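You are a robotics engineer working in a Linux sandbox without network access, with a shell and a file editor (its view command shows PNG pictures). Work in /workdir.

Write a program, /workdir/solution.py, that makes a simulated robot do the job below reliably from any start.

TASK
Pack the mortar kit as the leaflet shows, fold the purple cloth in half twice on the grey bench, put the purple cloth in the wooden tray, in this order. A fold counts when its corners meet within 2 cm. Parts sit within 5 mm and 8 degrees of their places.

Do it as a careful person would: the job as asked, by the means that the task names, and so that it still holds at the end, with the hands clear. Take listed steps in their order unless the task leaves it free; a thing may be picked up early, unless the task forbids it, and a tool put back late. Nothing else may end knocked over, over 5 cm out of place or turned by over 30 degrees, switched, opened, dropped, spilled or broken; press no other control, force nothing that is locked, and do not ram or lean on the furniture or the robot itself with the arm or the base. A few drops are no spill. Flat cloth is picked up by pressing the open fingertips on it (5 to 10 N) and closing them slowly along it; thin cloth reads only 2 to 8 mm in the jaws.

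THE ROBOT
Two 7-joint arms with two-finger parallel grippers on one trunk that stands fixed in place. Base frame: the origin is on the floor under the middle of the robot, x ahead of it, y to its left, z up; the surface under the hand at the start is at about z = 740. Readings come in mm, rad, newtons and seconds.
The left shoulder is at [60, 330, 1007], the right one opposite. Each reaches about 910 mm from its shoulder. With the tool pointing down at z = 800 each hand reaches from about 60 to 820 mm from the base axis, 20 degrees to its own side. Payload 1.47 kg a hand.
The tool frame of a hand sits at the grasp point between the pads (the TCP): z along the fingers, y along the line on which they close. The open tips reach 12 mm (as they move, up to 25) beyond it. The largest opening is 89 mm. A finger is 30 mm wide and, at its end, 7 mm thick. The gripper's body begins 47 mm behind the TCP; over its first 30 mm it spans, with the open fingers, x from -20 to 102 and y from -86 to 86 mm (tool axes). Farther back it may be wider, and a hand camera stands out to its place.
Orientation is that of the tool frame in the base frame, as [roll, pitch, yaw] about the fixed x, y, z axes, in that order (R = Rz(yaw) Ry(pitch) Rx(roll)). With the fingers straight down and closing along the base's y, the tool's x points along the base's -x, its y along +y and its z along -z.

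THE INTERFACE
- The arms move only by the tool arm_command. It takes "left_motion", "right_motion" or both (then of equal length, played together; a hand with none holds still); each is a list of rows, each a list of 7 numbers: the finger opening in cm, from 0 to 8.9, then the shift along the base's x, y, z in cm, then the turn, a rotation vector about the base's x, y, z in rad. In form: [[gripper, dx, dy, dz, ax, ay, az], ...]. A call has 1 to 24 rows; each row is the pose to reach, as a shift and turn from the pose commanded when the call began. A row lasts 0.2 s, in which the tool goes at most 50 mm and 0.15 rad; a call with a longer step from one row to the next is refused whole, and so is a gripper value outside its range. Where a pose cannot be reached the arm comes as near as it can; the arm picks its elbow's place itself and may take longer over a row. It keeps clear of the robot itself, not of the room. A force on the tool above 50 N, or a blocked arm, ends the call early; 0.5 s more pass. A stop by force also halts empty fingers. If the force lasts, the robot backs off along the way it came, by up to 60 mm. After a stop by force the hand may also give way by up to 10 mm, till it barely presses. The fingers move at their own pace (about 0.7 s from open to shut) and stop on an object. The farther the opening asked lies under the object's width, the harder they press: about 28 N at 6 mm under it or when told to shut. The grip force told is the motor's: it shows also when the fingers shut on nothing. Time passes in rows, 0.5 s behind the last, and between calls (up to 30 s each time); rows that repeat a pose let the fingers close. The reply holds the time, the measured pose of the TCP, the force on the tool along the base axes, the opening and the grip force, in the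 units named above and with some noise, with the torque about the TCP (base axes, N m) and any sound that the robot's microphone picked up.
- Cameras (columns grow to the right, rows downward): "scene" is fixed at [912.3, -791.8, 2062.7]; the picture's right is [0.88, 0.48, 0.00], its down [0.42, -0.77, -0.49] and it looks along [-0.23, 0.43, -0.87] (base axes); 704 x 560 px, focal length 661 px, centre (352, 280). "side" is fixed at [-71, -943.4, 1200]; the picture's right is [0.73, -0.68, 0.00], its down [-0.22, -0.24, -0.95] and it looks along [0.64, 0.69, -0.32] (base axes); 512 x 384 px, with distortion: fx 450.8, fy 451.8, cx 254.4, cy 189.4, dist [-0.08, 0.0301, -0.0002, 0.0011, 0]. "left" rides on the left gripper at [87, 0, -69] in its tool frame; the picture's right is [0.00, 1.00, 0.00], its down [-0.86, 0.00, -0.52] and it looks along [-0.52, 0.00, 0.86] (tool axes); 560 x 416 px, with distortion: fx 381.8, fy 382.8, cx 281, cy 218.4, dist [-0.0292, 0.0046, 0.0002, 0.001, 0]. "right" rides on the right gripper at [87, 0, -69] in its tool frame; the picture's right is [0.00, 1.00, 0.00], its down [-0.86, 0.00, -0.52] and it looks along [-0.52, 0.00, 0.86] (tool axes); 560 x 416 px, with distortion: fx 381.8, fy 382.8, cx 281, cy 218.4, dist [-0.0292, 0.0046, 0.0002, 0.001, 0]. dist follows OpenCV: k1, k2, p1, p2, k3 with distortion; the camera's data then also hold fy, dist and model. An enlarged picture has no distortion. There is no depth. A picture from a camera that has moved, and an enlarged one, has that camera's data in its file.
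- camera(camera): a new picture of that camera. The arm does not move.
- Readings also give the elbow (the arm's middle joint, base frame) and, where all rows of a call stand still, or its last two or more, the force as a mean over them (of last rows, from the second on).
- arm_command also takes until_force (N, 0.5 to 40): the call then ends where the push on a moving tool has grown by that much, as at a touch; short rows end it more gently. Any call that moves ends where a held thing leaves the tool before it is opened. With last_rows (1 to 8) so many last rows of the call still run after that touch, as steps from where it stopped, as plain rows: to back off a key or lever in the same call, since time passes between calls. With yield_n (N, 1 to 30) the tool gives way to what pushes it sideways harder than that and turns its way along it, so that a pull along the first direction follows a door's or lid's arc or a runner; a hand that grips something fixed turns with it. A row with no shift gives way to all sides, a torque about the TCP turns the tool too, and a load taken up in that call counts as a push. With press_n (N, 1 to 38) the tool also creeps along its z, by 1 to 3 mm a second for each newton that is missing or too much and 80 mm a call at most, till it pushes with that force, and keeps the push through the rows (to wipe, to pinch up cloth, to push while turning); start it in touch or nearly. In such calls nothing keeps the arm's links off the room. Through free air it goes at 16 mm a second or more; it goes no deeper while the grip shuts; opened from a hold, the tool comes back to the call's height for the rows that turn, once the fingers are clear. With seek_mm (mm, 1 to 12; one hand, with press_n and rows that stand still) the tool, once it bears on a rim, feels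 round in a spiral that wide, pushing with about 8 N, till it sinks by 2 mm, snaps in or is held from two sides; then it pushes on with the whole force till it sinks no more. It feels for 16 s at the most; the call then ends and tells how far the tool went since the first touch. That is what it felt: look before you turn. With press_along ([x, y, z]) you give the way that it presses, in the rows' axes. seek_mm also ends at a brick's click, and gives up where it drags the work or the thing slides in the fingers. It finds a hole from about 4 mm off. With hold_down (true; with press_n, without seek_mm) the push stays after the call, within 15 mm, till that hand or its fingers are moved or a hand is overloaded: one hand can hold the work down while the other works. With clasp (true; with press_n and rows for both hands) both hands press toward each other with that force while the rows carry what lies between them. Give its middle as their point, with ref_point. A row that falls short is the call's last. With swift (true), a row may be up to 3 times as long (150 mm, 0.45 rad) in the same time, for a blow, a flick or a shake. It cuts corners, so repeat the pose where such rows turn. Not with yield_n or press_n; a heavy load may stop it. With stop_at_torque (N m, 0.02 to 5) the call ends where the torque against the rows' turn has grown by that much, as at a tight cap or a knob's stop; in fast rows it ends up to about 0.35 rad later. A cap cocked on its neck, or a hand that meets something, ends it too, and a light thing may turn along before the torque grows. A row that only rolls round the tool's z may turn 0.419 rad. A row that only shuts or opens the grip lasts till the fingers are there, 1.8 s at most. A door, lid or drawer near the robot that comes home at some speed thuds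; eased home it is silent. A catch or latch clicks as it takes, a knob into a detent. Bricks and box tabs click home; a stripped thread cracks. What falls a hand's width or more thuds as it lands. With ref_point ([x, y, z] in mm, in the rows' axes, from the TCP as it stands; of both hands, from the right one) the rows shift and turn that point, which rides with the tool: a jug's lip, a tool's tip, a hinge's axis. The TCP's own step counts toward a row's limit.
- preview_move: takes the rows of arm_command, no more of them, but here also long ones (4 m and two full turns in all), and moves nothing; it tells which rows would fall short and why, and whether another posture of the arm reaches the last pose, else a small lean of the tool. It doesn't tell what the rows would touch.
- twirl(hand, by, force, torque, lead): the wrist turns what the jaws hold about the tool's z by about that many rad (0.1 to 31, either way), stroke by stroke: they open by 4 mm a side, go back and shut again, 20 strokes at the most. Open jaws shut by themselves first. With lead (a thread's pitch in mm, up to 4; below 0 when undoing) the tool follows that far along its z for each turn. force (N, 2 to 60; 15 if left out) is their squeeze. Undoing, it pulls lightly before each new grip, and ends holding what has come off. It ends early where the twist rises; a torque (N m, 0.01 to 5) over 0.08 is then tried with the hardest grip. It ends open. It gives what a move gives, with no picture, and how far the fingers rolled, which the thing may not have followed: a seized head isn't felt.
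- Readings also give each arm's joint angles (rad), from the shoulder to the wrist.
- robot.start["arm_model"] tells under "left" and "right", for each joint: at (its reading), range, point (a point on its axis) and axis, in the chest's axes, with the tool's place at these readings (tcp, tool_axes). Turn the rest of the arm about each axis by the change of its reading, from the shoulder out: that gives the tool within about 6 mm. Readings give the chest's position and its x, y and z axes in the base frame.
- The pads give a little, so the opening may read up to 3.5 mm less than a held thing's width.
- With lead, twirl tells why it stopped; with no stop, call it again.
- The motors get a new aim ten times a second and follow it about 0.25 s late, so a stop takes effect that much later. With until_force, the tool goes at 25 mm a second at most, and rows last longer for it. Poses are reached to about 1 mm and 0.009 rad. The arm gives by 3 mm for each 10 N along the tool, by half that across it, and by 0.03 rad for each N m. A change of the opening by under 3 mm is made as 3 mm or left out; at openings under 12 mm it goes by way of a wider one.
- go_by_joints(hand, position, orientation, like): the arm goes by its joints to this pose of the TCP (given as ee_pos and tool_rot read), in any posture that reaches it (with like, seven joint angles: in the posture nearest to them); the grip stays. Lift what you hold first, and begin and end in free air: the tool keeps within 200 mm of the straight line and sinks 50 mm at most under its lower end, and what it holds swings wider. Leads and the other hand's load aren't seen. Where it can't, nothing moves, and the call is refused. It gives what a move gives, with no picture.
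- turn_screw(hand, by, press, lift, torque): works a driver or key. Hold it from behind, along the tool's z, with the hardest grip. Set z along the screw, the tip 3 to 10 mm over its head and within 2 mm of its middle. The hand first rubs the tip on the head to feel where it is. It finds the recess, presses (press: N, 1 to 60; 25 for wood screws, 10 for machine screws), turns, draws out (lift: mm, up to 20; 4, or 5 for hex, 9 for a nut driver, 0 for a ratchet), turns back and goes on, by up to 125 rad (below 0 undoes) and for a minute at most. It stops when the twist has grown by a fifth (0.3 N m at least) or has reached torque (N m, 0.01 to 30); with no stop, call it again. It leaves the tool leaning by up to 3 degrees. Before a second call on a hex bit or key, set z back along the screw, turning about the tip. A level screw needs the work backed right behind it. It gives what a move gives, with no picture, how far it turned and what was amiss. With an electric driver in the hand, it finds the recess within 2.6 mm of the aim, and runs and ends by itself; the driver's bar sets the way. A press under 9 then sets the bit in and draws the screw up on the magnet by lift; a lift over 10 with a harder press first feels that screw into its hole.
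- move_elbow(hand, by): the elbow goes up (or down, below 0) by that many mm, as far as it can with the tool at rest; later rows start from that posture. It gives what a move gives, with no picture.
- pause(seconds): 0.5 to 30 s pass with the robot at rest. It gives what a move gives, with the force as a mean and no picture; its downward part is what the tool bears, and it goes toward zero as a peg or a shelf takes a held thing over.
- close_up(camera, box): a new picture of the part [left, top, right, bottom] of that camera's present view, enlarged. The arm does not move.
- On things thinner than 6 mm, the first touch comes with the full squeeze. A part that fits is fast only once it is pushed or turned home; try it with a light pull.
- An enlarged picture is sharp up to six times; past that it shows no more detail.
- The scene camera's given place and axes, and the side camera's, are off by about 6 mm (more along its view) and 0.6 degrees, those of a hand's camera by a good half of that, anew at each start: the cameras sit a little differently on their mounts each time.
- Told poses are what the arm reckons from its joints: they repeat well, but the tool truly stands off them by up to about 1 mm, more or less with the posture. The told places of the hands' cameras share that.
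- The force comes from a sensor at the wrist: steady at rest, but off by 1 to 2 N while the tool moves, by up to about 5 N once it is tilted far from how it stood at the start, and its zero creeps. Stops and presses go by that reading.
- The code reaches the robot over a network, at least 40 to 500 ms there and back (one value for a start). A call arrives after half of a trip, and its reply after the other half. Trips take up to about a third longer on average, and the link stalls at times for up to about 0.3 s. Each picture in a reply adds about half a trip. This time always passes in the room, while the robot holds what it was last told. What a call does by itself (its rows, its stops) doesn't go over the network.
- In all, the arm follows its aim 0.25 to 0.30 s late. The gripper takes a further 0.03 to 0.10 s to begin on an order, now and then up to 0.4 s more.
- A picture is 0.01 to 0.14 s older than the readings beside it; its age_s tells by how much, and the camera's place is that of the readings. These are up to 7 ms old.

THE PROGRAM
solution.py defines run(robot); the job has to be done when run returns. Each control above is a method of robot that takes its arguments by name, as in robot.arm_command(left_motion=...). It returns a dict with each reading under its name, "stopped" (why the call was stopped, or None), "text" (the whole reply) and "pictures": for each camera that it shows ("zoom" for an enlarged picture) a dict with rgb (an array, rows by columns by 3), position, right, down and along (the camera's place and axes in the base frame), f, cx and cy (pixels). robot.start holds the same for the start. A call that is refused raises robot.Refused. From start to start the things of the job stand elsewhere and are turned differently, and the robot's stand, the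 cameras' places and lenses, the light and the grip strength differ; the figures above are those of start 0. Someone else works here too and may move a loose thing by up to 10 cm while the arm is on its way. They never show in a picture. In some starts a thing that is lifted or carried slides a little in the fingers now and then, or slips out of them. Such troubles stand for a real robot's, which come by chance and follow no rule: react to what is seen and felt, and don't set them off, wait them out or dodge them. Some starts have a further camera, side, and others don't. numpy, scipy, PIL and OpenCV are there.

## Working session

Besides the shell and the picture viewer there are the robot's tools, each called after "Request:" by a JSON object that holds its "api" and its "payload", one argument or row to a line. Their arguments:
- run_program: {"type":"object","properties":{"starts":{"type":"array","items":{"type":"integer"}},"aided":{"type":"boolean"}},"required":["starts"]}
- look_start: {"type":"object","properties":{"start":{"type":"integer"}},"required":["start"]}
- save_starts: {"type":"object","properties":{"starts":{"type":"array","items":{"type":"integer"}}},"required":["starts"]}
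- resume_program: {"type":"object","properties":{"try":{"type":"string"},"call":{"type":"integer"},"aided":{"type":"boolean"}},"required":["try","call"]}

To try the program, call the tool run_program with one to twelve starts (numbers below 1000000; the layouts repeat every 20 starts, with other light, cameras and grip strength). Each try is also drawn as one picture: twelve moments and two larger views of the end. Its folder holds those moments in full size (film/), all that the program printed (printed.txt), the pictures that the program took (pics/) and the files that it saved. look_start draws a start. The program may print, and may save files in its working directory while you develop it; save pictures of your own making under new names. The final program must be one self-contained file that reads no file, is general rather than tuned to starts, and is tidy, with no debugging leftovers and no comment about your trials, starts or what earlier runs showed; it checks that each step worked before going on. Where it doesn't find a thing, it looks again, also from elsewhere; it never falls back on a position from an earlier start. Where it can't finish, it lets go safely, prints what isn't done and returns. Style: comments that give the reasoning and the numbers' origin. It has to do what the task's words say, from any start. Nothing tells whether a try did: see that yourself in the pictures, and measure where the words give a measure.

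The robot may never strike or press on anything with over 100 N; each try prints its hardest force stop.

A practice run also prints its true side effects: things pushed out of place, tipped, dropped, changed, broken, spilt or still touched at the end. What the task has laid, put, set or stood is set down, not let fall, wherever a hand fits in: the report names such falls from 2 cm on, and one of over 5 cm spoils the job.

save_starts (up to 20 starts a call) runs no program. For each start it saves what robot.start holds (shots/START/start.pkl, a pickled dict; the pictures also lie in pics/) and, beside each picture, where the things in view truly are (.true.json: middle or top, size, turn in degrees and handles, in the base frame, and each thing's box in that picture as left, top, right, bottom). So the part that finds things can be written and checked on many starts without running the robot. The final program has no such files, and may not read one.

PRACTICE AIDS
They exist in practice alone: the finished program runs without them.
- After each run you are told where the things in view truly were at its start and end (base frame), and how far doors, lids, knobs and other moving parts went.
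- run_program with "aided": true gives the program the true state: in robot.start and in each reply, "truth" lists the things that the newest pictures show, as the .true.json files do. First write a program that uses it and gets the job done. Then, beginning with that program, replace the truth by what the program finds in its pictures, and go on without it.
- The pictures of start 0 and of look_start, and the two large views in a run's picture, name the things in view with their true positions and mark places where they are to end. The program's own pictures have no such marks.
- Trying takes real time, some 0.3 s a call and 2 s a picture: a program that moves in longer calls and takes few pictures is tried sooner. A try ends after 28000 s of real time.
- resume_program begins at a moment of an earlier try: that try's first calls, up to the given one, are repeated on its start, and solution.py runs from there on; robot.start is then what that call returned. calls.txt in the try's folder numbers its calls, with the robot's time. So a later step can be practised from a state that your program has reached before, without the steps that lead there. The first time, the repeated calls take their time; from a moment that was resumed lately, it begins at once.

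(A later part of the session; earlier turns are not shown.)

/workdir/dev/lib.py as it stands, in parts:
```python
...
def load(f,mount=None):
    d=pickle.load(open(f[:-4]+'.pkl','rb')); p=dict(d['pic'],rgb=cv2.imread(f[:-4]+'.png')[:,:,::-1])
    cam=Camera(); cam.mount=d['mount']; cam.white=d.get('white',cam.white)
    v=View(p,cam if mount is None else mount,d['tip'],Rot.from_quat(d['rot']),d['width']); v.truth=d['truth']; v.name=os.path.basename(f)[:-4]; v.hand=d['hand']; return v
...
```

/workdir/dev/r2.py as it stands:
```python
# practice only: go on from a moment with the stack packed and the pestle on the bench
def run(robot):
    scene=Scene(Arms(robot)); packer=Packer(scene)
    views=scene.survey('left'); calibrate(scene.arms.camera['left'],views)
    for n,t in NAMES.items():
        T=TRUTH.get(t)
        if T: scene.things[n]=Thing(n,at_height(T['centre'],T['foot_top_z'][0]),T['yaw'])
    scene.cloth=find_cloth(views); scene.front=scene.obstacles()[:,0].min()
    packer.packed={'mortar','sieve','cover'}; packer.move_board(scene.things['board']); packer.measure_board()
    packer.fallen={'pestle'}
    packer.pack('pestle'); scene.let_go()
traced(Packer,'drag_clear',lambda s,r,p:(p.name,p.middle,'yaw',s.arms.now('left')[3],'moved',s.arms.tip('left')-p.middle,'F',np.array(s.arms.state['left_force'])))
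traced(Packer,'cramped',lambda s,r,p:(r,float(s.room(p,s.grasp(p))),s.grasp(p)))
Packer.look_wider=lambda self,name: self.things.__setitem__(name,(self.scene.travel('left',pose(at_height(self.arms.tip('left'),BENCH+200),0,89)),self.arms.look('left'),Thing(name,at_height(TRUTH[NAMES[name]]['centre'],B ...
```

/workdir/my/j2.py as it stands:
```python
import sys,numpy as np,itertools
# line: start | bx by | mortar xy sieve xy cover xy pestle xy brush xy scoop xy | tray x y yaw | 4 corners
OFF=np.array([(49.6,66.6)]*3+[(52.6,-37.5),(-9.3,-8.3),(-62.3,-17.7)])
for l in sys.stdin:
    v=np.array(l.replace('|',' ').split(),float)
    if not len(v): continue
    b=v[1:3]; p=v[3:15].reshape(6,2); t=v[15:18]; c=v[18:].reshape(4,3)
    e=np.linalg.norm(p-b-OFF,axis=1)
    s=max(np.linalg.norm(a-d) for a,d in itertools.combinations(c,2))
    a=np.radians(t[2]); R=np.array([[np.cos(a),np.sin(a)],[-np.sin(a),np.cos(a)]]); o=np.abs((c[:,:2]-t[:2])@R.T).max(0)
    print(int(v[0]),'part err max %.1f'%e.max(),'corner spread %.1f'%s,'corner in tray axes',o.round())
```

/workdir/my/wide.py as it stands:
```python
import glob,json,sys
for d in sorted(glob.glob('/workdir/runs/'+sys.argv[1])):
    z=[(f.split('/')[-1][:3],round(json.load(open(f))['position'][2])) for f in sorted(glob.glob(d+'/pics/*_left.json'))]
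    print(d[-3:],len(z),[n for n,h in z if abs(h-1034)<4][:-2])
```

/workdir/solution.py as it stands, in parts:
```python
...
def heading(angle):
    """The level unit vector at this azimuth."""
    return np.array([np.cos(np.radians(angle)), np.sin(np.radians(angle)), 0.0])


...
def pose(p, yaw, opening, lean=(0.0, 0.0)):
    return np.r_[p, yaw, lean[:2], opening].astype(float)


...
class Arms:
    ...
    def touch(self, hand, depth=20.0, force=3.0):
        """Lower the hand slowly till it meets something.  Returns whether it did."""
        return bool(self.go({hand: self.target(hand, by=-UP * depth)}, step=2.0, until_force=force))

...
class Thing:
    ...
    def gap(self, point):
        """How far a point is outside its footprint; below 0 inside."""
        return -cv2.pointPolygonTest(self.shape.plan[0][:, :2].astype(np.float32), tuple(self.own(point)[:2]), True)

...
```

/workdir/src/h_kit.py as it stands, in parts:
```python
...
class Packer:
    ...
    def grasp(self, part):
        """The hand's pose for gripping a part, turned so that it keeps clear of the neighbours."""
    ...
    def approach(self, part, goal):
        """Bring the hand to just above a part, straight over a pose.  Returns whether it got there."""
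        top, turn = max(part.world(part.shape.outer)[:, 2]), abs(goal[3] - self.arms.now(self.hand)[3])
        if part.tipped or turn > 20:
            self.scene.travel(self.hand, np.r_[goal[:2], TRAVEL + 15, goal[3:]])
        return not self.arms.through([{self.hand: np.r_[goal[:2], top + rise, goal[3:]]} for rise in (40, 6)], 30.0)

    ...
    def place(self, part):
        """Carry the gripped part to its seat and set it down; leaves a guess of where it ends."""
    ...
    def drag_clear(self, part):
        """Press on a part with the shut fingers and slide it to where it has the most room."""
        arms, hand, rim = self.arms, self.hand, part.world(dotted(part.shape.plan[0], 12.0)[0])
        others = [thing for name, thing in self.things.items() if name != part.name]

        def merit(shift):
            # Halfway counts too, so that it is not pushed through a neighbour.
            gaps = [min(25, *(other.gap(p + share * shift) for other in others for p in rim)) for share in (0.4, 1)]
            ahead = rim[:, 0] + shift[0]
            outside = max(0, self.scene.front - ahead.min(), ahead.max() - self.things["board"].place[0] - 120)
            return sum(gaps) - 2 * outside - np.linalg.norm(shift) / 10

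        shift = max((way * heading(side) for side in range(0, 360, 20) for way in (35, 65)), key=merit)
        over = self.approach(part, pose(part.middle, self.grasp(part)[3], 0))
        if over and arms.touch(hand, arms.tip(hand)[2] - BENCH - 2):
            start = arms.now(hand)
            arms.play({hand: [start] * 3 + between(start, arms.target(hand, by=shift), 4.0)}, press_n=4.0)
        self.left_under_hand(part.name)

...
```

```bash
cd /workdir && python - <<'E'
p='src/h_kit.py'; s=open(p).read()
old=s[s.index("        others = [thing for name, thing in self.things.items() if name != part.name]\n"):s.index("        if over and arms.touch(hand")]
new='''        grasp, others = self.grasp(part), [thing for name, thing in self.things.items() if name != part.name]

        def merit(shift):
            # Halfway counts too, so that it is not pushed through a neighbour.
            gaps = [min(25, *(other.gap(p + share * shift) for other in others for p in rim)) for share in (0.4, 1)]
            # Near the stack it is the gripper's body that needs the room.
            room = self.room(part, np.r_[grasp[:3] + shift, grasp[3:]])
            ahead = rim[:, 0] + shift[0]
            outside = max(0, self.scene.front - ahead.min(), ahead.max() - self.things["board"].place[0] - 120)
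            return sum(gaps) + room - 2 * outside - np.linalg.norm(shift) / 10

        shift = max((way * heading(side) for side in range(0, 360, 20) for way in (35, 65)), key=merit)
        over = self.approach(part, pose(part.middle, grasp[3], 0))
'''
s=s.replace(old,new); open(p,'w').write(s)
E
cat src/*.py dev/hooks.py dev/r2.py > solution.py
```

```text
(no output)
```

Request:
{"api": "resume_program", "payload": {
  "try": "093_start262",
  "call": 101,
  "aided": true
}}

```text
start 262: the program ran to its end; ended at 368 s after 55 calls; force stops 0; side effects: none; picture: runs/095_start262/film.png
truly, at the start (base frame, mm): brass mortar middle [296.0, 172.0, 762.0], turned 19.0 degrees; cup sieve middle [429.0, 230.0, 754.0], turned 85.0 degrees; knobbed cover middle [347.0, -221.0, 754.0], turned 115.0 degrees; brass pestle middle [515.0, 376.0, 751.0], turned -141.0 degrees; small brush middle [414.0, 101.0, 747.0], turned 119.0 degrees; powder scoop middle [347.0, -5.0, 748.0], turned -15.0 degrees; purple cloth middle [588.0, -151.0, 741.0], its own corners [[432.0, -329.0, 741.0], [714.0, -343.0, 741.0], [738.0, 19.0, 741.0], [455.0, 33.0, 741.0]], 100% lying open; grey bench top [620.0, -150.0, 740.0], turned -90.0 degrees; wipe tray top [535.0, -525.0, 745.0], turned -110.0 degrees; kit board middle [587.0, 178.0, 754.0], turned -90.0 degrees; wooden tray middle [535.0, -525.0, 755.0], turned -110.0 degrees; kit leaflet middle [826.0, 257.0, 873.0], turned -101.0 degrees
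truly, at the end (base frame, mm): brass mortar middle [637.0, 243.0, 774.0], turned 19.0 degrees; cup sieve middle [637.0, 244.0, 797.0], turned 85.0 degrees; knobbed cover middle [637.0, 245.0, 818.0], turned 115.0 degrees; brass pestle middle [640.0, 140.0, 770.0], turned 90.0 degrees; small brush middle [414.0, 101.0, 747.0], turned 119.0 degrees; powder scoop middle [347.0, -5.0, 748.0], turned -15.0 degrees; purple cloth middle [588.0, -151.0, 741.0], its own corners [[432.0, -329.0, 741.0], [714.0, -343.0, 741.0], [738.0, 19.0, 741.0], [455.0, 33.0, 741.0]], 100% lying open; grey bench top [620.0, -150.0, 740.0], turned -90.0 degrees; wipe tray top [535.0, -525.0, 745.0], turned -110.0 degrees; kit board middle [587.0, 178.0, 754.0], turned -90.0 degrees; kit leaflet middle [826.0, 257.0, 873.0], turned -101.0 degrees; wooden tray middle [535.0, -525.0, 755.0], turned -110.0 degrees
```

```bash
cd /workdir; grep -E 'drag|cramped|STOP|pick|seated T' runs/095_start262/log.txt | cut -c1-150; cat src/*.py > solution.py; awk 'length>120' solution.py | wc -l; python -c "import solution"; cp solution.py dev/solution_v6.py; rm -rf dev/src_v6; cp -r src dev/src_v6; md5sum solution.py; diff dev/solution_v5.py solution.py | grep -c '^[<>]'
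```

```text
302 cramped True -20.36 [520.5, 298.1, 746.6, 6.5, 0.0, 0.0, 31.0]
312 drag_clear pestle [520.5, 298.1, 751.0] yaw 6.7 moved [10.8, 64.8, -10.0] F [0.4, 0.1, -0.1]
317 cramped True -21.44 [523.1, 305.2, 746.6, 7.1, 0.0, 0.0, 31.0]
328 drag_clear pestle [523.1, 305.2, 751.0] yaw 7.22 moved [32.1, 55.7, 7.0] F [-1.5, -2.5, 5.5]
332 cramped False 10.0 [550.8, 360.1, 746.6, 9.7, 0.0, 0.0, 31.0]
340 pick pestle True 9.72 14.8
363 seated True [0.2, -0.6, 1.1]
0
7aa8895272472dbb86879002a9630913  solution.py
8
```

Request:
{"api": "run_program", "payload": {
  "starts": [280,281,282,283,284,285,286,287,288,289,290,291]
}}

```text
start 280: the program ran to its end; ended at 491 s after 235 calls; force stops 0; side effects: none; picture: runs/096_start280/film.png
truly, at the start (base frame, mm): brass mortar middle [434.0, 241.0, 762.0], turned 142.0 degrees; cup sieve middle [331.0, 285.0, 754.0], turned 136.0 degrees; knobbed cover middle [491.0, 108.0, 754.0], turned -13.0 degrees; brass pestle middle [478.0, 424.0, 751.0], turned -36.0 degrees; small brush middle [374.0, 84.0, 747.0], turned -93.0 degrees; powder scoop middle [374.0, -205.0, 748.0], turned -124.0 degrees; purple cloth middle [616.0, -169.0, 741.0], its own corners [[457.0, -345.0, 741.0], [739.0, -363.0, 741.0], [767.0, 0.0, 741.0], [484.0, 17.0, 741.0]], 100% lying open; grey bench top [670.0, -150.0, 740.0], turned -90.0 degrees; wipe tray top [593.0, -495.0, 745.0], turned -97.0 degrees; kit board middle [637.0, 178.0, 754.0], turned -90.0 degrees; wooden tray middle [593.0, -495.0, 755.0], turned -97.0 degrees
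truly, at the end (base frame, mm): brass mortar middle [687.0, 245.0, 774.0], turned 142.0 degrees; cup sieve middle [687.0, 244.0, 797.0], turned 136.0 degrees; knobbed cover middle [687.0, 244.0, 818.0], turned -13.0 degrees; brass pestle middle [688.0, 139.0, 770.0], turned -90.0 degrees; small brush middle [628.0, 170.0, 770.0], turned -90.0 degrees; powder scoop middle [574.0, 160.0, 771.0], turned -90.0 degrees; purple cloth middle [595.0, -493.0, 750.0], its own corners [[672.0, -414.0, 758.0], [668.0, -413.0, 752.0], [673.0, -415.0, 748.0], [671.0, -421.0, 746.0]], 27% lying open; grey bench top [670.0, -150.0, 740.0], turned -90.0 degrees; wipe tray top [593.0, -495.0, 745.0], turned -97.0 degrees; wooden tray middle [593.0, -495.0, 755.0], turned -97.0 degrees
The job is done.

start 281: the program ran to its end; ended at 615 s after 262 calls; force stops 0; side effects: none; picture: runs/096_start281/film.png
truly, at the start (base frame, mm): brass mortar middle [526.0, 528.0, 762.0], turned -14.0 degrees; cup sieve middle [450.0, 276.0, 754.0], turned 8.0 degrees; knobbed cover middle [378.0, 105.0, 754.0], turned 73.0 degrees; brass pestle middle [371.0, 436.0, 751.0], turned -60.0 degrees; small brush middle [315.0, 214.0, 747.0], turned 116.0 degrees; powder scoop middle [346.0, -62.0, 748.0], turned -166.0 degrees; purple cloth middle [565.0, -69.0, 741.0], its own corners [[407.0, -245.0, 741.0], [689.0, -263.0, 741.0], [717.0, 100.0, 741.0], [434.0, 117.0, 741.0]], 100% lying open; grey bench top [620.0, -50.0, 740.0], turned -90.0 degrees; wipe tray top [612.0, -449.0, 745.0], turned -116.0 degrees; kit board middle [587.0, 278.0, 754.0], turned -90.0 degrees; kit leaflet middle [843.0, 308.0, 873.0], turned -93.0 degrees
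truly, at the end (base frame, mm): brass mortar middle [637.0, 345.0, 774.0], turned -8.0 degrees; cup sieve middle [638.0, 344.0, 797.0], turned -67.0 degrees; knobbed cover middle [637.0, 344.0, 818.0], turned 73.0 degrees; brass pestle middle [640.0, 239.0, 770.0], turned -90.0 degrees; small brush middle [578.0, 270.0, 770.0], turned -90.0 degrees; powder scoop middle [525.0, 259.0, 771.0], turned -90.0 degrees; purple cloth middle [615.0, -449.0, 750.0], its own corners [[714.0, -403.0, 759.0], [711.0, -400.0, 751.0], [715.0, -401.0, 748.0], [711.0, -405.0, 746.0]], 27% lying open; grey bench top [620.0, -50.0, 740.0], turned -90.0 degrees; wipe tray top [612.0, -449.0, 745.0], turned -116.0 degrees; wooden tray middle [612.0, -449.0, 755.0], turned -116.0 degrees; kit board middle [587.0, 278.0, 754.0], turned -90.0 degrees
The job is done.

start 282: the program ran to its end; ended at 530 s after 263 calls; force stops 0; side effects: none; picture: runs/096_start282/film.png
truly, at the start (base frame, mm): brass mortar middle [296.0, 172.0, 762.0], turned 19.0 degrees; cup sieve middle [429.0, 230.0, 754.0], turned 85.0 degrees; knobbed cover middle [347.0, -221.0, 754.0], turned 115.0 degrees; brass pestle middle [515.0, 376.0, 751.0], turned -141.0 degrees; small brush middle [414.0, 101.0, 747.0], turned 119.0 degrees; powder scoop middle [347.0, -5.0, 748.0], turned -15.0 degrees; purple cloth middle [588.0, -151.0, 741.0], its own corners [[432.0, -329.0, 741.0], [714.0, -343.0, 741.0], [738.0, 19.0, 741.0], [455.0, 33.0, 741.0]], 100% lying open; grey bench top [620.0, -150.0, 740.0], turned -90.0 degrees; wipe tray top [535.0, -525.0, 745.0], turned -110.0 degrees; kit board middle [587.0, 178.0, 754.0], turned -90.0 degrees; wooden tray middle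 [535.0, -525.0, 755.0], turned -110.0 degrees
truly, at the end (base frame, mm): brass mortar middle [637.0, 244.0, 774.0], turned 16.0 degrees; cup sieve middle [637.0, 245.0, 797.0], turned 83.0 degrees; knobbed cover middle [637.0, 244.0, 818.0], turned 115.0 degrees; brass pestle middle [640.0, 140.0, 770.0], turned 90.0 degrees; small brush middle [578.0, 170.0, 770.0], turned -91.0 degrees; powder scoop middle [525.0, 160.0, 771.0], turned -90.0 degrees; purple cloth middle [539.0, -525.0, 750.0], its own corners [[633.0, -466.0, 756.0], [632.0, -468.0, 750.0], [635.0, -468.0, 748.0], [631.0, -474.0, 746.0]], 27% lying open; grey bench top [620.0, -150.0, 740.0], turned -90.0 degrees; wipe tray top [535.0, -525.0, 745.0], turned -110.0 degrees; wooden tray middle [535.0, -525.0, 755.0], turned -110.0 degrees; kit board middle [587.0, 178.0, 754.0], turned -90.0 degrees
The job is done.

start 283: the program ran to its end; ended at 507 s after 235 calls; force stops 0; side effects: none; picture: runs/096_start283/film.png
truly, at the start (base frame, mm): brass mortar middle [375.0, 322.0, 762.0], turned 92.0 degrees; cup sieve middle [344.0, 179.0, 754.0], turned 82.0 degrees; knobbed cover middle [440.0, 198.0, 754.0], turned 95.0 degrees; brass pestle middle [414.0, 492.0, 751.0], turned 23.0 degrees; small brush middle [299.0, 288.0, 747.0], turned -96.0 degrees; powder scoop middle [352.0, -54.0, 748.0], turned 166.0 degrees; purple cloth middle [565.0, -69.0, 741.0], its own corners [[407.0, -245.0, 741.0], [689.0, -263.0, 741.0], [717.0, 100.0, 741.0], [434.0, 117.0, 741.0]], 100% lying open; grey bench top [620.0, -50.0, 740.0], turned -90.0 degrees; wipe tray top [592.0, -435.0, 745.0], turned -105.0 degrees; kit board middle [587.0, 278.0, 754.0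], turned -90.0 degrees; kit leaflet middle [813.0, 339.0, 873.0], turned -90.0 degrees; wooden tray middle [592.0, -435.0, 755.0], turned -105.0 degrees
truly, at the end (base frame, mm): brass mortar middle [637.0, 344.0, 774.0], turned 92.0 degrees; cup sieve middle [637.0, 344.0, 797.0], turned 82.0 degrees; knobbed cover middle [637.0, 345.0, 818.0], turned 95.0 degrees; brass pestle middle [640.0, 240.0, 770.0], turned -90.0 degrees; small brush middle [578.0, 270.0, 770.0], turned -91.0 degrees; powder scoop middle [524.0, 260.0, 771.0], turned -90.0 degrees; purple cloth middle [588.0, -434.0, 750.0], its own corners [[671.0, -367.0, 757.0], [669.0, -362.0, 752.0], [676.0, -363.0, 748.0], [673.0, -371.0, 746.0]], 28% lying open; grey bench top [620.0, -50.0, 740.0], turned -90.0 degrees; wipe tray top [592.0, -435.0, 745.0], turned -105.0 degrees; wooden tray middle [592.0, -435.0, 755.0], turned -105.0 degrees; kit board middle [587.0, 278.0, 754.0], turned -90.0 degrees
The job is done.

start 284: the program ran to its end; ended at 531 s after 248 calls; force stops 0; side effects: none; picture: runs/096_start284/film.png
truly, at the start (base frame, mm): brass mortar middle [533.0, 458.0, 762.0], turned 109.0 degrees; cup sieve middle [337.0, 235.0, 754.0], turned -91.0 degrees; knobbed cover middle [378.0, 126.0, 754.0], turned -105.0 degrees; brass pestle middle [368.0, 399.0, 751.0], turned 16.0 degrees; small brush middle [279.0, 122.0, 747.0], turned 77.0 degrees; powder scoop middle [337.0, -7.0, 748.0], turned 92.0 degrees; purple cloth middle [531.0, -132.0, 741.0], its own corners [[360.0, -297.0, 741.0], [640.0, -334.0, 741.0], [694.0, 25.0, 741.0], [413.0, 62.0, 741.0]], 100% lying open; grey bench top [570.0, -100.0, 740.0], turned -90.0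 degrees; wipe tray top [475.0, -450.0, 745.0], turned -80.0 degrees; kit board middle [537.0, 228.0, 754.0], turned -90.0 degrees; wooden tray middle [475.0, -450.0, 755.0], turned -80.0 degrees; kit leaflet middle [798.0, 248.0, 873.0], turned -86.0 degrees
truly, at the end (base frame, mm): brass mortar middle [587.0, 295.0, 774.0], turned 104.0 degrees; cup sieve middle [587.0, 295.0, 797.0], turned -91.0 degrees; knobbed cover middle [586.0, 295.0, 818.0], turned -105.0 degrees; brass pestle middle [589.0, 188.0, 770.0], turned -90.0 degrees; small brush middle [527.0, 219.0, 770.0], turned -90.0 degrees; powder scoop middle [474.0, 209.0, 771.0], turned -90.0 degrees; purple cloth middle [468.0, -446.0, 750.0], its own corners [[520.0, -351.0, 758.0], [513.0, -349.0, 753.0], [519.0, -347.0, 748.0], [519.0, -353.0, 746.0]], 27% lying open; grey bench top [570.0, -100.0, 740.0], turned -90.0 degrees; wipe tray top [467.0, -448.0, 745.0], turned -77.0 degrees; wooden tray middle [467.0, -448.0, 755.0], turned -77.0 degrees; kit board middle [537.0, 228.0, 754.0], turned -90.0 degrees
The job is done.

start 285: the program ran to its end; ended at 527 s after 263 calls; force stops 0; side effects: none; picture: runs/096_start285/film.png
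truly, at the start (base frame, mm): brass mortar middle [502.0, 554.0, 762.0], turned 138.0 degrees; cup sieve middle [370.0, 390.0, 754.0], turned 82.0 degrees; knobbed cover middle [381.0, 518.0, 754.0], turned -54.0 degrees; brass pestle middle [275.0, 330.0, 751.0], turned -92.0 degrees; small brush middle [412.0, 248.0, 747.0], turned -106.0 degrees; powder scoop middle [337.0, 135.0, 748.0], turned 90.0 degrees; purple cloth middle [591.0, 18.0, 741.0], its own corners [[435.0, -161.0, 741.0], [718.0, -174.0, 741.0], [741.0, 188.0, 741.0], [458.0, 202.0, 741.0]], 100% lying open; grey bench top [620.0, 0.0, 740.0], turned -90.0 degrees; wipe tray top [550.0, -375.0, 745.0], turned -71.0 degrees; kit board middle [587.0, 328.0, 754.0], turned -90.0 degrees; wooden tray middle [550.0, -375.0, 755.0], turned -71.0 degrees
truly, at the end (base frame, mm): brass mortar middle [637.0, 394.0, 774.0], turned 138.0 degrees; cup sieve middle [636.0, 394.0, 797.0], turned 82.0 degrees; knobbed cover middle [637.0, 394.0, 818.0], turned -54.0 degrees; brass pestle middle [639.0, 289.0, 770.0], turned 90.0 degrees; small brush middle [578.0, 320.0, 770.0], turned -90.0 degrees; powder scoop middle [525.0, 310.0, 771.0], turned -90.0 degrees; purple cloth middle [544.0, -381.0, 751.0], its own corners [[569.0, -275.0, 758.0], [568.0, -277.0, 750.0], [571.0, -273.0, 748.0], [575.0, -281.0, 746.0]], 28% lying open; grey bench top [620.0, 0.0, 740.0], turned -90.0 degrees; wipe tray top [550.0, -375.0, 745.0], turned -71.0 degrees; wooden tray middle [550.0, -375.0, 755.0], turned -71.0 degrees; kit board middle [587.0, 328.0, 754.0], turned -90.0 degrees; kit leaflet middle [804.0, 410.0, 873.0], turned -85.0 degrees
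The job is done.

start 286: the program ran to its end; ended at 555 s after 249 calls; force stops 0; side effects: none; picture: runs/096_start286/film.png
truly, at the start (base frame, mm): brass mortar middle [443.0, 528.0, 762.0], turned 106.0 degrees; cup sieve middle [362.0, 335.0, 754.0], turned 52.0 degrees; knobbed cover middle [364.0, 215.0, 754.0], turned 81.0 degrees; brass pestle middle [261.0, 411.0, 751.0], turned 87.0 degrees; small brush middle [271.0, 239.0, 747.0], turned -108.0 degrees; powder scoop middle [305.0, 0.0, 748.0], turned 89.0 degrees; purple cloth middle [527.0, -30.0, 741.0], its own corners [[366.0, -204.0, 741.0], [648.0, -226.0, 741.0], [682.0, 136.0, 741.0], [399.0, 158.0, 741.0]], 100% lying open; grey bench top [570.0, 0.0, 740.0], turned -90.0 degrees; wipe tray top [541.0, -392.0, 745.0], turned -88.0 degrees; kit board middle [537.0, 328.0, 754.0], turned -90.0 degrees; wooden tray middle [541.0, -392.0, 755.0], turned -88.0 degrees
truly, at the end (base frame, mm): brass mortar middle [587.0, 394.0, 774.0], turned 106.0 degrees; cup sieve middle [587.0, 394.0, 797.0], turned 55.0 degrees; knobbed cover middle [587.0, 394.0, 818.0], turned 81.0 degrees; brass pestle middle [590.0, 288.0, 770.0], turned -90.0 degrees; small brush middle [528.0, 320.0, 770.0], turned -90.0 degrees; powder scoop middle [475.0, 310.0, 771.0], turned -90.0 degrees; purple cloth middle [536.0, -396.0, 750.0], its own corners [[590.0, -300.0, 757.0], [591.0, -303.0, 749.0], [595.0, -301.0, 748.0], [595.0, -310.0, 746.0]], 27% lying open; grey bench top [570.0, 0.0, 740.0], turned -90.0 degrees; wipe tray top [541.0, -392.0, 745.0], turned -88.0 degrees; wooden tray middle [541.0, -392.0, 755.0], turned -88.0 degrees; kit board middle [537.0, 328.0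, 754.0], turned -90.0 degrees
The job is done.

start 287: the program ran to its end; ended at 468 s after 236 calls; force stops 0; side effects: none; picture: runs/096_start287/film.png
truly, at the start (base frame, mm): brass mortar middle [309.0, 228.0, 762.0], turned 92.0 degrees; cup sieve middle [442.0, 260.0, 754.0], turned 84.0 degrees; knobbed cover middle [431.0, 102.0, 754.0], turned -87.0 degrees; brass pestle middle [436.0, 386.0, 751.0], turned 132.0 degrees; small brush middle [330.0, 129.0, 747.0], turned 37.0 degrees; powder scoop middle [330.0, -78.0, 748.0], turned 135.0 degrees; purple cloth middle [565.0, -119.0, 741.0], its own corners [[407.0, -295.0, 741.0], [689.0, -313.0, 741.0], [717.0, 50.0, 741.0], [434.0, 67.0, 741.0]], 100% lying open; grey bench top [620.0, -100.0, 740.0], turned -90.0 degrees; wipe tray top [501.0, -491.0, 745.0], turned -64.0 degrees; kit board middle [587.0, 228.0, 754.0], turned -90.0 degrees; wooden tray middle [501.0, -491.0, 755.0], turned -64.0 degrees; kit leaflet middle [836.0, 179.0, 873.0], turned -87.0 degrees
truly, at the end (base frame, mm): brass mortar middle [636.0, 294.0, 774.0], turned 92.0 degrees; cup sieve middle [637.0, 294.0, 797.0], turned 25.0 degrees; knobbed cover middle [636.0, 294.0, 818.0], turned -87.0 degrees; brass pestle middle [640.0, 189.0, 770.0], turned 89.0 degrees; small brush middle [578.0, 220.0, 770.0], turned -90.0 degrees; powder scoop middle [525.0, 210.0, 771.0], turned -90.0 degrees; purple cloth middle [506.0, -488.0, 750.0], its own corners [[531.0, -382.0, 758.0], [530.0, -382.0, 753.0], [533.0, -380.0, 748.0], [534.0, -386.0, 746.0]], 27% lying open; grey bench top [620.0, -100.0, 740.0], turned -90.0 degrees; wipe tray top [501.0, -491.0, 745.0], turned -64.0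 degrees; wooden tray middle [501.0, -491.0, 755.0], turned -64.0 degrees; kit board middle [587.0, 228.0, 754.0], turned -90.0 degrees
The job is done.

start 288: the program ran to its end; ended at 463 s after 237 calls; force stops 0; side effects: none; picture: runs/096_start288/film.png
truly, at the start (base frame, mm): brass mortar middle [469.0, 489.0, 762.0], turned 50.0 degrees; cup sieve middle [410.0, 322.0, 754.0], turned 80.0 degrees; knobbed cover middle [425.0, 239.0, 754.0], turned 88.0 degrees; brass pestle middle [389.0, 463.0, 751.0], turned -92.0 degrees; small brush middle [337.0, 242.0, 747.0], turned 85.0 degrees; powder scoop middle [335.0, 117.0, 748.0], turned -145.0 degrees; purple cloth middle [578.0, -1.0, 741.0], its own corners [[412.0, -170.0, 741.0], [693.0, -201.0, 741.0], [738.0, 160.0, 741.0], [456.0, 190.0, 741.0]], 100% lying open; grey bench top [620.0, 0.0, 740.0], turned -90.0 degrees; wipe tray top [612.0, -380.0, 745.0], turned -97.0 degrees; kit board middle [587.0, 328.0, 754.0], turned -90.0 degrees; wooden tray middle [612.0, -380.0, 755.0], turned -97.0 degrees
truly, at the end (base frame, mm): brass mortar middle [637.0, 395.0, 774.0], turned 51.0 degrees; cup sieve middle [637.0, 394.0, 797.0], turned 80.0 degrees; knobbed cover middle [638.0, 394.0, 818.0], turned 88.0 degrees; brass pestle middle [639.0, 289.0, 770.0], turned 90.0 degrees; small brush middle [578.0, 319.0, 770.0], turned -90.0 degrees; powder scoop middle [525.0, 310.0, 771.0], turned -90.0 degrees; purple cloth middle [614.0, -379.0, 750.0], its own corners [[692.0, -299.0, 755.0], [690.0, -300.0, 751.0], [692.0, -300.0, 748.0], [690.0, -307.0, 746.0]], 27% lying open; grey bench top [620.0, 0.0, 740.0], turned -90.0 degrees; wipe tray top [612.0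, -380.0, 745.0], turned -97.0 degrees; wooden tray middle [612.0, -380.0, 755.0], turned -97.0 degrees; kit board middle [587.0, 327.0, 754.0], turned -90.0 degrees
The job is done.

start 289: the program ran to its end; ended at 519 s after 243 calls; force stops 0; side effects: none; picture: runs/096_start289/film.png
truly, at the start (base frame, mm): brass mortar middle [372.0, 303.0, 762.0], turned 136.0 degrees; cup sieve middle [449.0, 218.0, 754.0], turned 92.0 degrees; knobbed cover middle [430.0, 101.0, 754.0], turned 107.0 degrees; brass pestle middle [331.0, 64.0, 751.0], turned -134.0 degrees; small brush middle [325.0, 182.0, 747.0], turned -137.0 degrees; powder scoop middle [343.0, -82.0, 748.0], turned -172.0 degrees; purple cloth middle [566.0, -169.0, 741.0], its own corners [[407.0, -345.0, 741.0], [689.0, -363.0, 741.0], [717.0, 0.0, 741.0], [434.0, 17.0, 741.0]], 100% lying open; grey bench top [620.0, -150.0, 740.0], turned -90.0 degrees; wipe tray top [432.0, -495.0, 745.0], turned -95.0 degrees; kit board middle [587.0, 178.0, 754.0], turned -90.0 degrees; wooden tray middle [432.0, -495.0, 755.0], turned -95.0 degrees
truly, at the end (base frame, mm): brass mortar middle [637.0, 245.0, 774.0], turned 136.0 degrees; cup sieve middle [638.0, 245.0, 797.0], turned 17.0 degrees; knobbed cover middle [637.0, 245.0, 818.0], turned 107.0 degrees; brass pestle middle [640.0, 139.0, 770.0], turned -90.0 degrees; small brush middle [578.0, 170.0, 770.0], turned -90.0 degrees; powder scoop middle [525.0, 161.0, 771.0], turned -90.0 degrees; purple cloth middle [438.0, -494.0, 750.0], its own corners [[513.0, -416.0, 760.0], [511.0, -415.0, 751.0], [516.0, -415.0, 748.0], [514.0, -420.0, 746.0]], 27% lying open; grey bench top [620.0, -150.0, 740.0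], turned -90.0 degrees; wipe tray top [432.0, -495.0, 745.0], turned -95.0 degrees; wooden tray middle [432.0, -495.0, 755.0], turned -95.0 degrees; kit board middle [587.0, 178.0, 754.0], turned -90.0 degrees
The job is done.

start 290: the program ran to its end; ended at 497 s after 247 calls; force stops 0; side effects: none; picture: runs/096_start290/film.png
truly, at the start (base frame, mm): brass mortar middle [491.0, 503.0, 762.0], turned 29.0 degrees; cup sieve middle [357.0, 312.0, 754.0], turned -93.0 degrees; knobbed cover middle [399.0, 228.0, 754.0], turned 104.0 degrees; brass pestle middle [344.0, 501.0, 751.0], turned -179.0 degrees; small brush middle [277.0, 216.0, 747.0], turned -86.0 degrees; powder scoop middle [311.0, 83.0, 748.0], turned 82.0 degrees; purple cloth middle [524.0, -45.0, 741.0], its own corners [[366.0, -222.0, 741.0], [649.0, -238.0, 741.0], [675.0, 124.0, 741.0], [393.0, 140.0, 741.0]], 100% lying open; grey bench top [570.0, -50.0, 740.0], turned -90.0 degrees; wipe tray top [448.0, -408.0, 745.0], turned -102.0 degrees; kit board middle [537.0, 278.0, 754.0], turned -90.0 degrees; kit leaflet middle [803.0, 294.0, 873.0], turned -95.0 degrees; wooden tray middle [448.0, -408.0, 755.0], turned -102.0 degrees
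truly, at the end (base frame, mm): brass mortar middle [587.0, 344.0, 774.0], turned 29.0 degrees; cup sieve middle [587.0, 344.0, 797.0], turned -93.0 degrees; knobbed cover middle [586.0, 343.0, 818.0], turned 103.0 degrees; brass pestle middle [590.0, 239.0, 770.0], turned 90.0 degrees; small brush middle [528.0, 269.0, 770.0], turned -90.0 degrees; powder scoop middle [476.0, 259.0, 771.0], turned -90.0 degrees; purple cloth middle [439.0, -411.0, 751.0], its own corners [[520.0, -338.0, 756.0], [517.0, -338.0, 750.0], [520.0, -336.0, 748.0], [518.0, -345.0, 746.0]], 26% lying open; grey bench top [570.0, -50.0, 740.0], turned -90.0 degrees; wipe tray top [448.0, -408.0, 745.0], turned -102.0 degrees; wooden tray middle [448.0, -408.0, 755.0], turned -102.0 degrees; kit board middle [537.0, 277.0, 754.0], turned -90.0 degrees
The job is done.

start 291: the program ran to its end; ended at 664 s after 260 calls; force stops 0; side effects: none; picture: runs/096_start291/film.png
truly, at the start (base frame, mm): brass mortar middle [505.0, 438.0, 762.0], turned -14.0 degrees; cup sieve middle [451.0, 250.0, 754.0], turned 93.0 degrees; knobbed cover middle [494.0, 169.0, 754.0], turned 78.0 degrees; brass pestle middle [390.0, 366.0, 751.0], turned 113.0 degrees; small brush middle [383.0, 151.0, 747.0], turned -135.0 degrees; powder scoop middle [375.0, -72.0, 748.0], turned -90.0 degrees; purple cloth middle [626.0, -127.0, 741.0], its own corners [[454.0, -291.0, 741.0], [735.0, -329.0, 741.0], [789.0, 30.0, 741.0], [508.0, 68.0, 741.0]], 100% lying open; grey bench top [670.0, -100.0, 740.0], turned -90.0 degrees; wipe tray top [521.0, -460.0, 745.0], turned -89.0 degrees; kit board middle [637.0, 228.0, 754.0], turned -90.0 degrees; wooden tray middle [521.0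, -460.0, 755.0], turned -89.0 degrees
truly, at the end (base frame, mm): brass mortar middle [687.0, 294.0, 774.0], turned -14.0 degrees; cup sieve middle [686.0, 295.0, 797.0], turned 93.0 degrees; knobbed cover middle [686.0, 295.0, 818.0], turned 78.0 degrees; brass pestle middle [688.0, 189.0, 770.0], turned 90.0 degrees; small brush middle [629.0, 220.0, 770.0], turned -90.0 degrees; powder scoop middle [575.0, 209.0, 771.0], turned -90.0 degrees; purple cloth middle [520.0, -466.0, 750.0], its own corners [[585.0, -380.0, 758.0], [582.0, -377.0, 753.0], [587.0, -378.0, 748.0], [586.0, -386.0, 746.0]], 26% lying open; grey bench top [670.0, -100.0, 740.0], turned -90.0 degrees; wipe tray top [521.0, -460.0, 745.0], turned -89.0 degrees; wooden tray middle [521.0, -460.0, 755.0], turned -89.0 degrees; kit board middle [637.0, 228.0, 754.0], turned -90.0 degrees
The job is done.
```

```bash
cd /workdir; python my/j2.py <<'E'
280 637 178|687 245 687 244 687 244 688 139 628 170 574 160|593 -495 -97|672 -414 758 668 -413 752 673 -415 748 671 -421 746
281 587 278|637 345 638 344 637 344 640 239 578 270 525 259|612 -449 -116|714 -403 759 711 -400 751 715 -401 748 711 -405 746
282 587 178|637 244 637 245 637 244 640 140 578 170 525 160|535 -525 -110|633 -466 756 632 -468 750 635 -468 748 631 -474 746
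283 587 278|637 344 637 344 637 345 640 240 578 270 524 260|592 -435 -105|671 -367 757 669 -362 752 676 -363 748 673 -371 746
284 537 228|587 295 587 295 586 295 589 188 527 219 474 209|467 -448 -77|520 -351 758 513 -349 753 519 -347 748 519 -353 746
285 587 328|637 394 636 394 637 394 639 289 578 320 525 310|550 -375 -71|569 -275 758 568 -277 750 571 -273 748 575 -281 746
286 537 328|587 394 587 394 587 394 590 288 528 320 475 310|541 -392 -88|590 -300 757 591 -303 749 595 -301 748 595 -310 746
287 587 228|636 294 637 294 636 294 640 189 578 220 525 210|501 -491 -64|531 -382 758 530 -382 753 533 -380 748 534 -386 746
288 587 327|637 395 637 394 638 394 639 289 578 319 525 310|612 -380 -97|692 -299 755 690 -300 751 692 -300 748 690 -307 746
289 587 178|637 245 638 245 637 245 640 139 578 170 525 161|432 -495 -95|513 -416 760 511 -415 751 516 -415 748 514 -420 746
290 537 277|587 344 587 344 586 343 590 239 528 269 476 259|448 -408 -102|520 -338 756 517 -338 750 520 -336 748 518 -345 746
291 637 228|687 294 686 295 686 295 688 189 629 220 575 209|521 -460 -89|585 -380 758 582 -377 753 587 -378 748 586 -386 746
E
python my/wide.py '096_*'; cmp solution.py runs/096_start291/solution.py && echo same
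python - <<'E'
import glob,json,cv2,numpy as np
I=[]
for d in sorted(glob.glob('/workdir/runs/096_*')):
    fs=sorted(glob.glob(d+'/pics/*_left.png')); z=[round(json.load(open(f[:-4]+'.json'))['position'][2]) for f in fs]
    w=[k for k,h in enumerate(z) if abs(h-1034)<4][:-2]
    for k in w[::3]:
        for f in (fs[k-1],fs[k+1]):
            i=cv2.resize(cv2.imread(f),(260,193)); cv2.putText(i,d[-3:]+' '+f.split('/')[-1][:3],(5,20),0,0.6,(0,255,255),2); I.append(i)
while len(I)%4: I.append(I[0]*0)
cv2.imwrite('/workdir/my/m.png',np.vstack([np.hstack(I[k:k+4]) for k in range(0,len(I),4)]))
E
```

```text
280 part err max 2.2 corner spread 13.9 corner in tray axes [91. 70.]
281 part err max 1.6 corner spread 13.5 corner in tray axes [88. 72.]
282 part err max 0.7 corner spread 13.0 corner in tray axes [89. 74.]
283 part err max 0.8 corner spread 11.9 corner in tray axes [91. 63.]
284 part err max 2.6 corner spread 12.2 corner in tray axes [87. 73.]
285 part err max 1.6 corner spread 14.7 corner in tray axes [90. 54.]
286 part err max 2.5 corner spread 15.7 corner in tray axes [90. 57.]
287 part err max 1.6 corner spread 13.0 corner in tray axes [86. 77.]
288 part err max 1.5 corner spread 12.2 corner in tray axes [90. 70.]
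289 part err max 1.6 corner spread 14.6 corner in tray axes [87. 77.]
290 part err max 1.3 corner spread 12.4 corner in tray axes [85. 56.]
291 part err max 2.2 corner spread 13.5 corner in tray axes [82. 67.]
280 39 []
281 47 ['061', '063', '066', '153', '155', '158']
282 41 []
283 39 []
284 41 []
285 39 []
286 39 []
287 39 []
288 39 []
289 41 []
290 41 []
291 47 ['140', '142', '144', '154', '156', '158']
same
```

View /workdir/my/m.png

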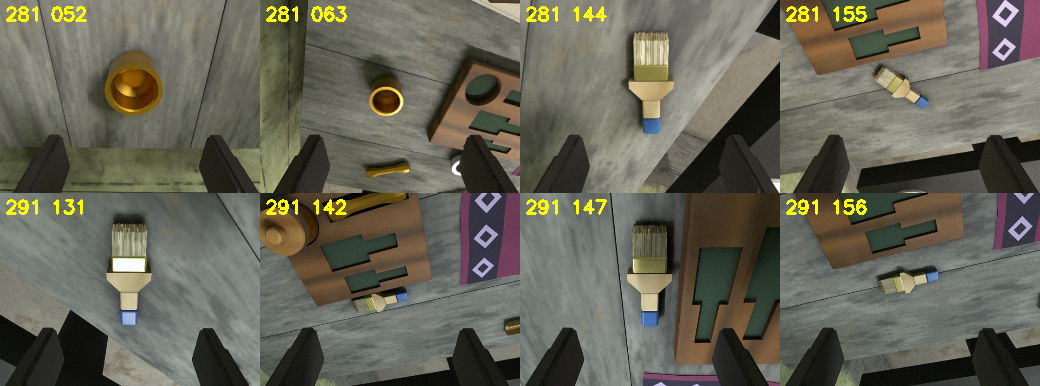

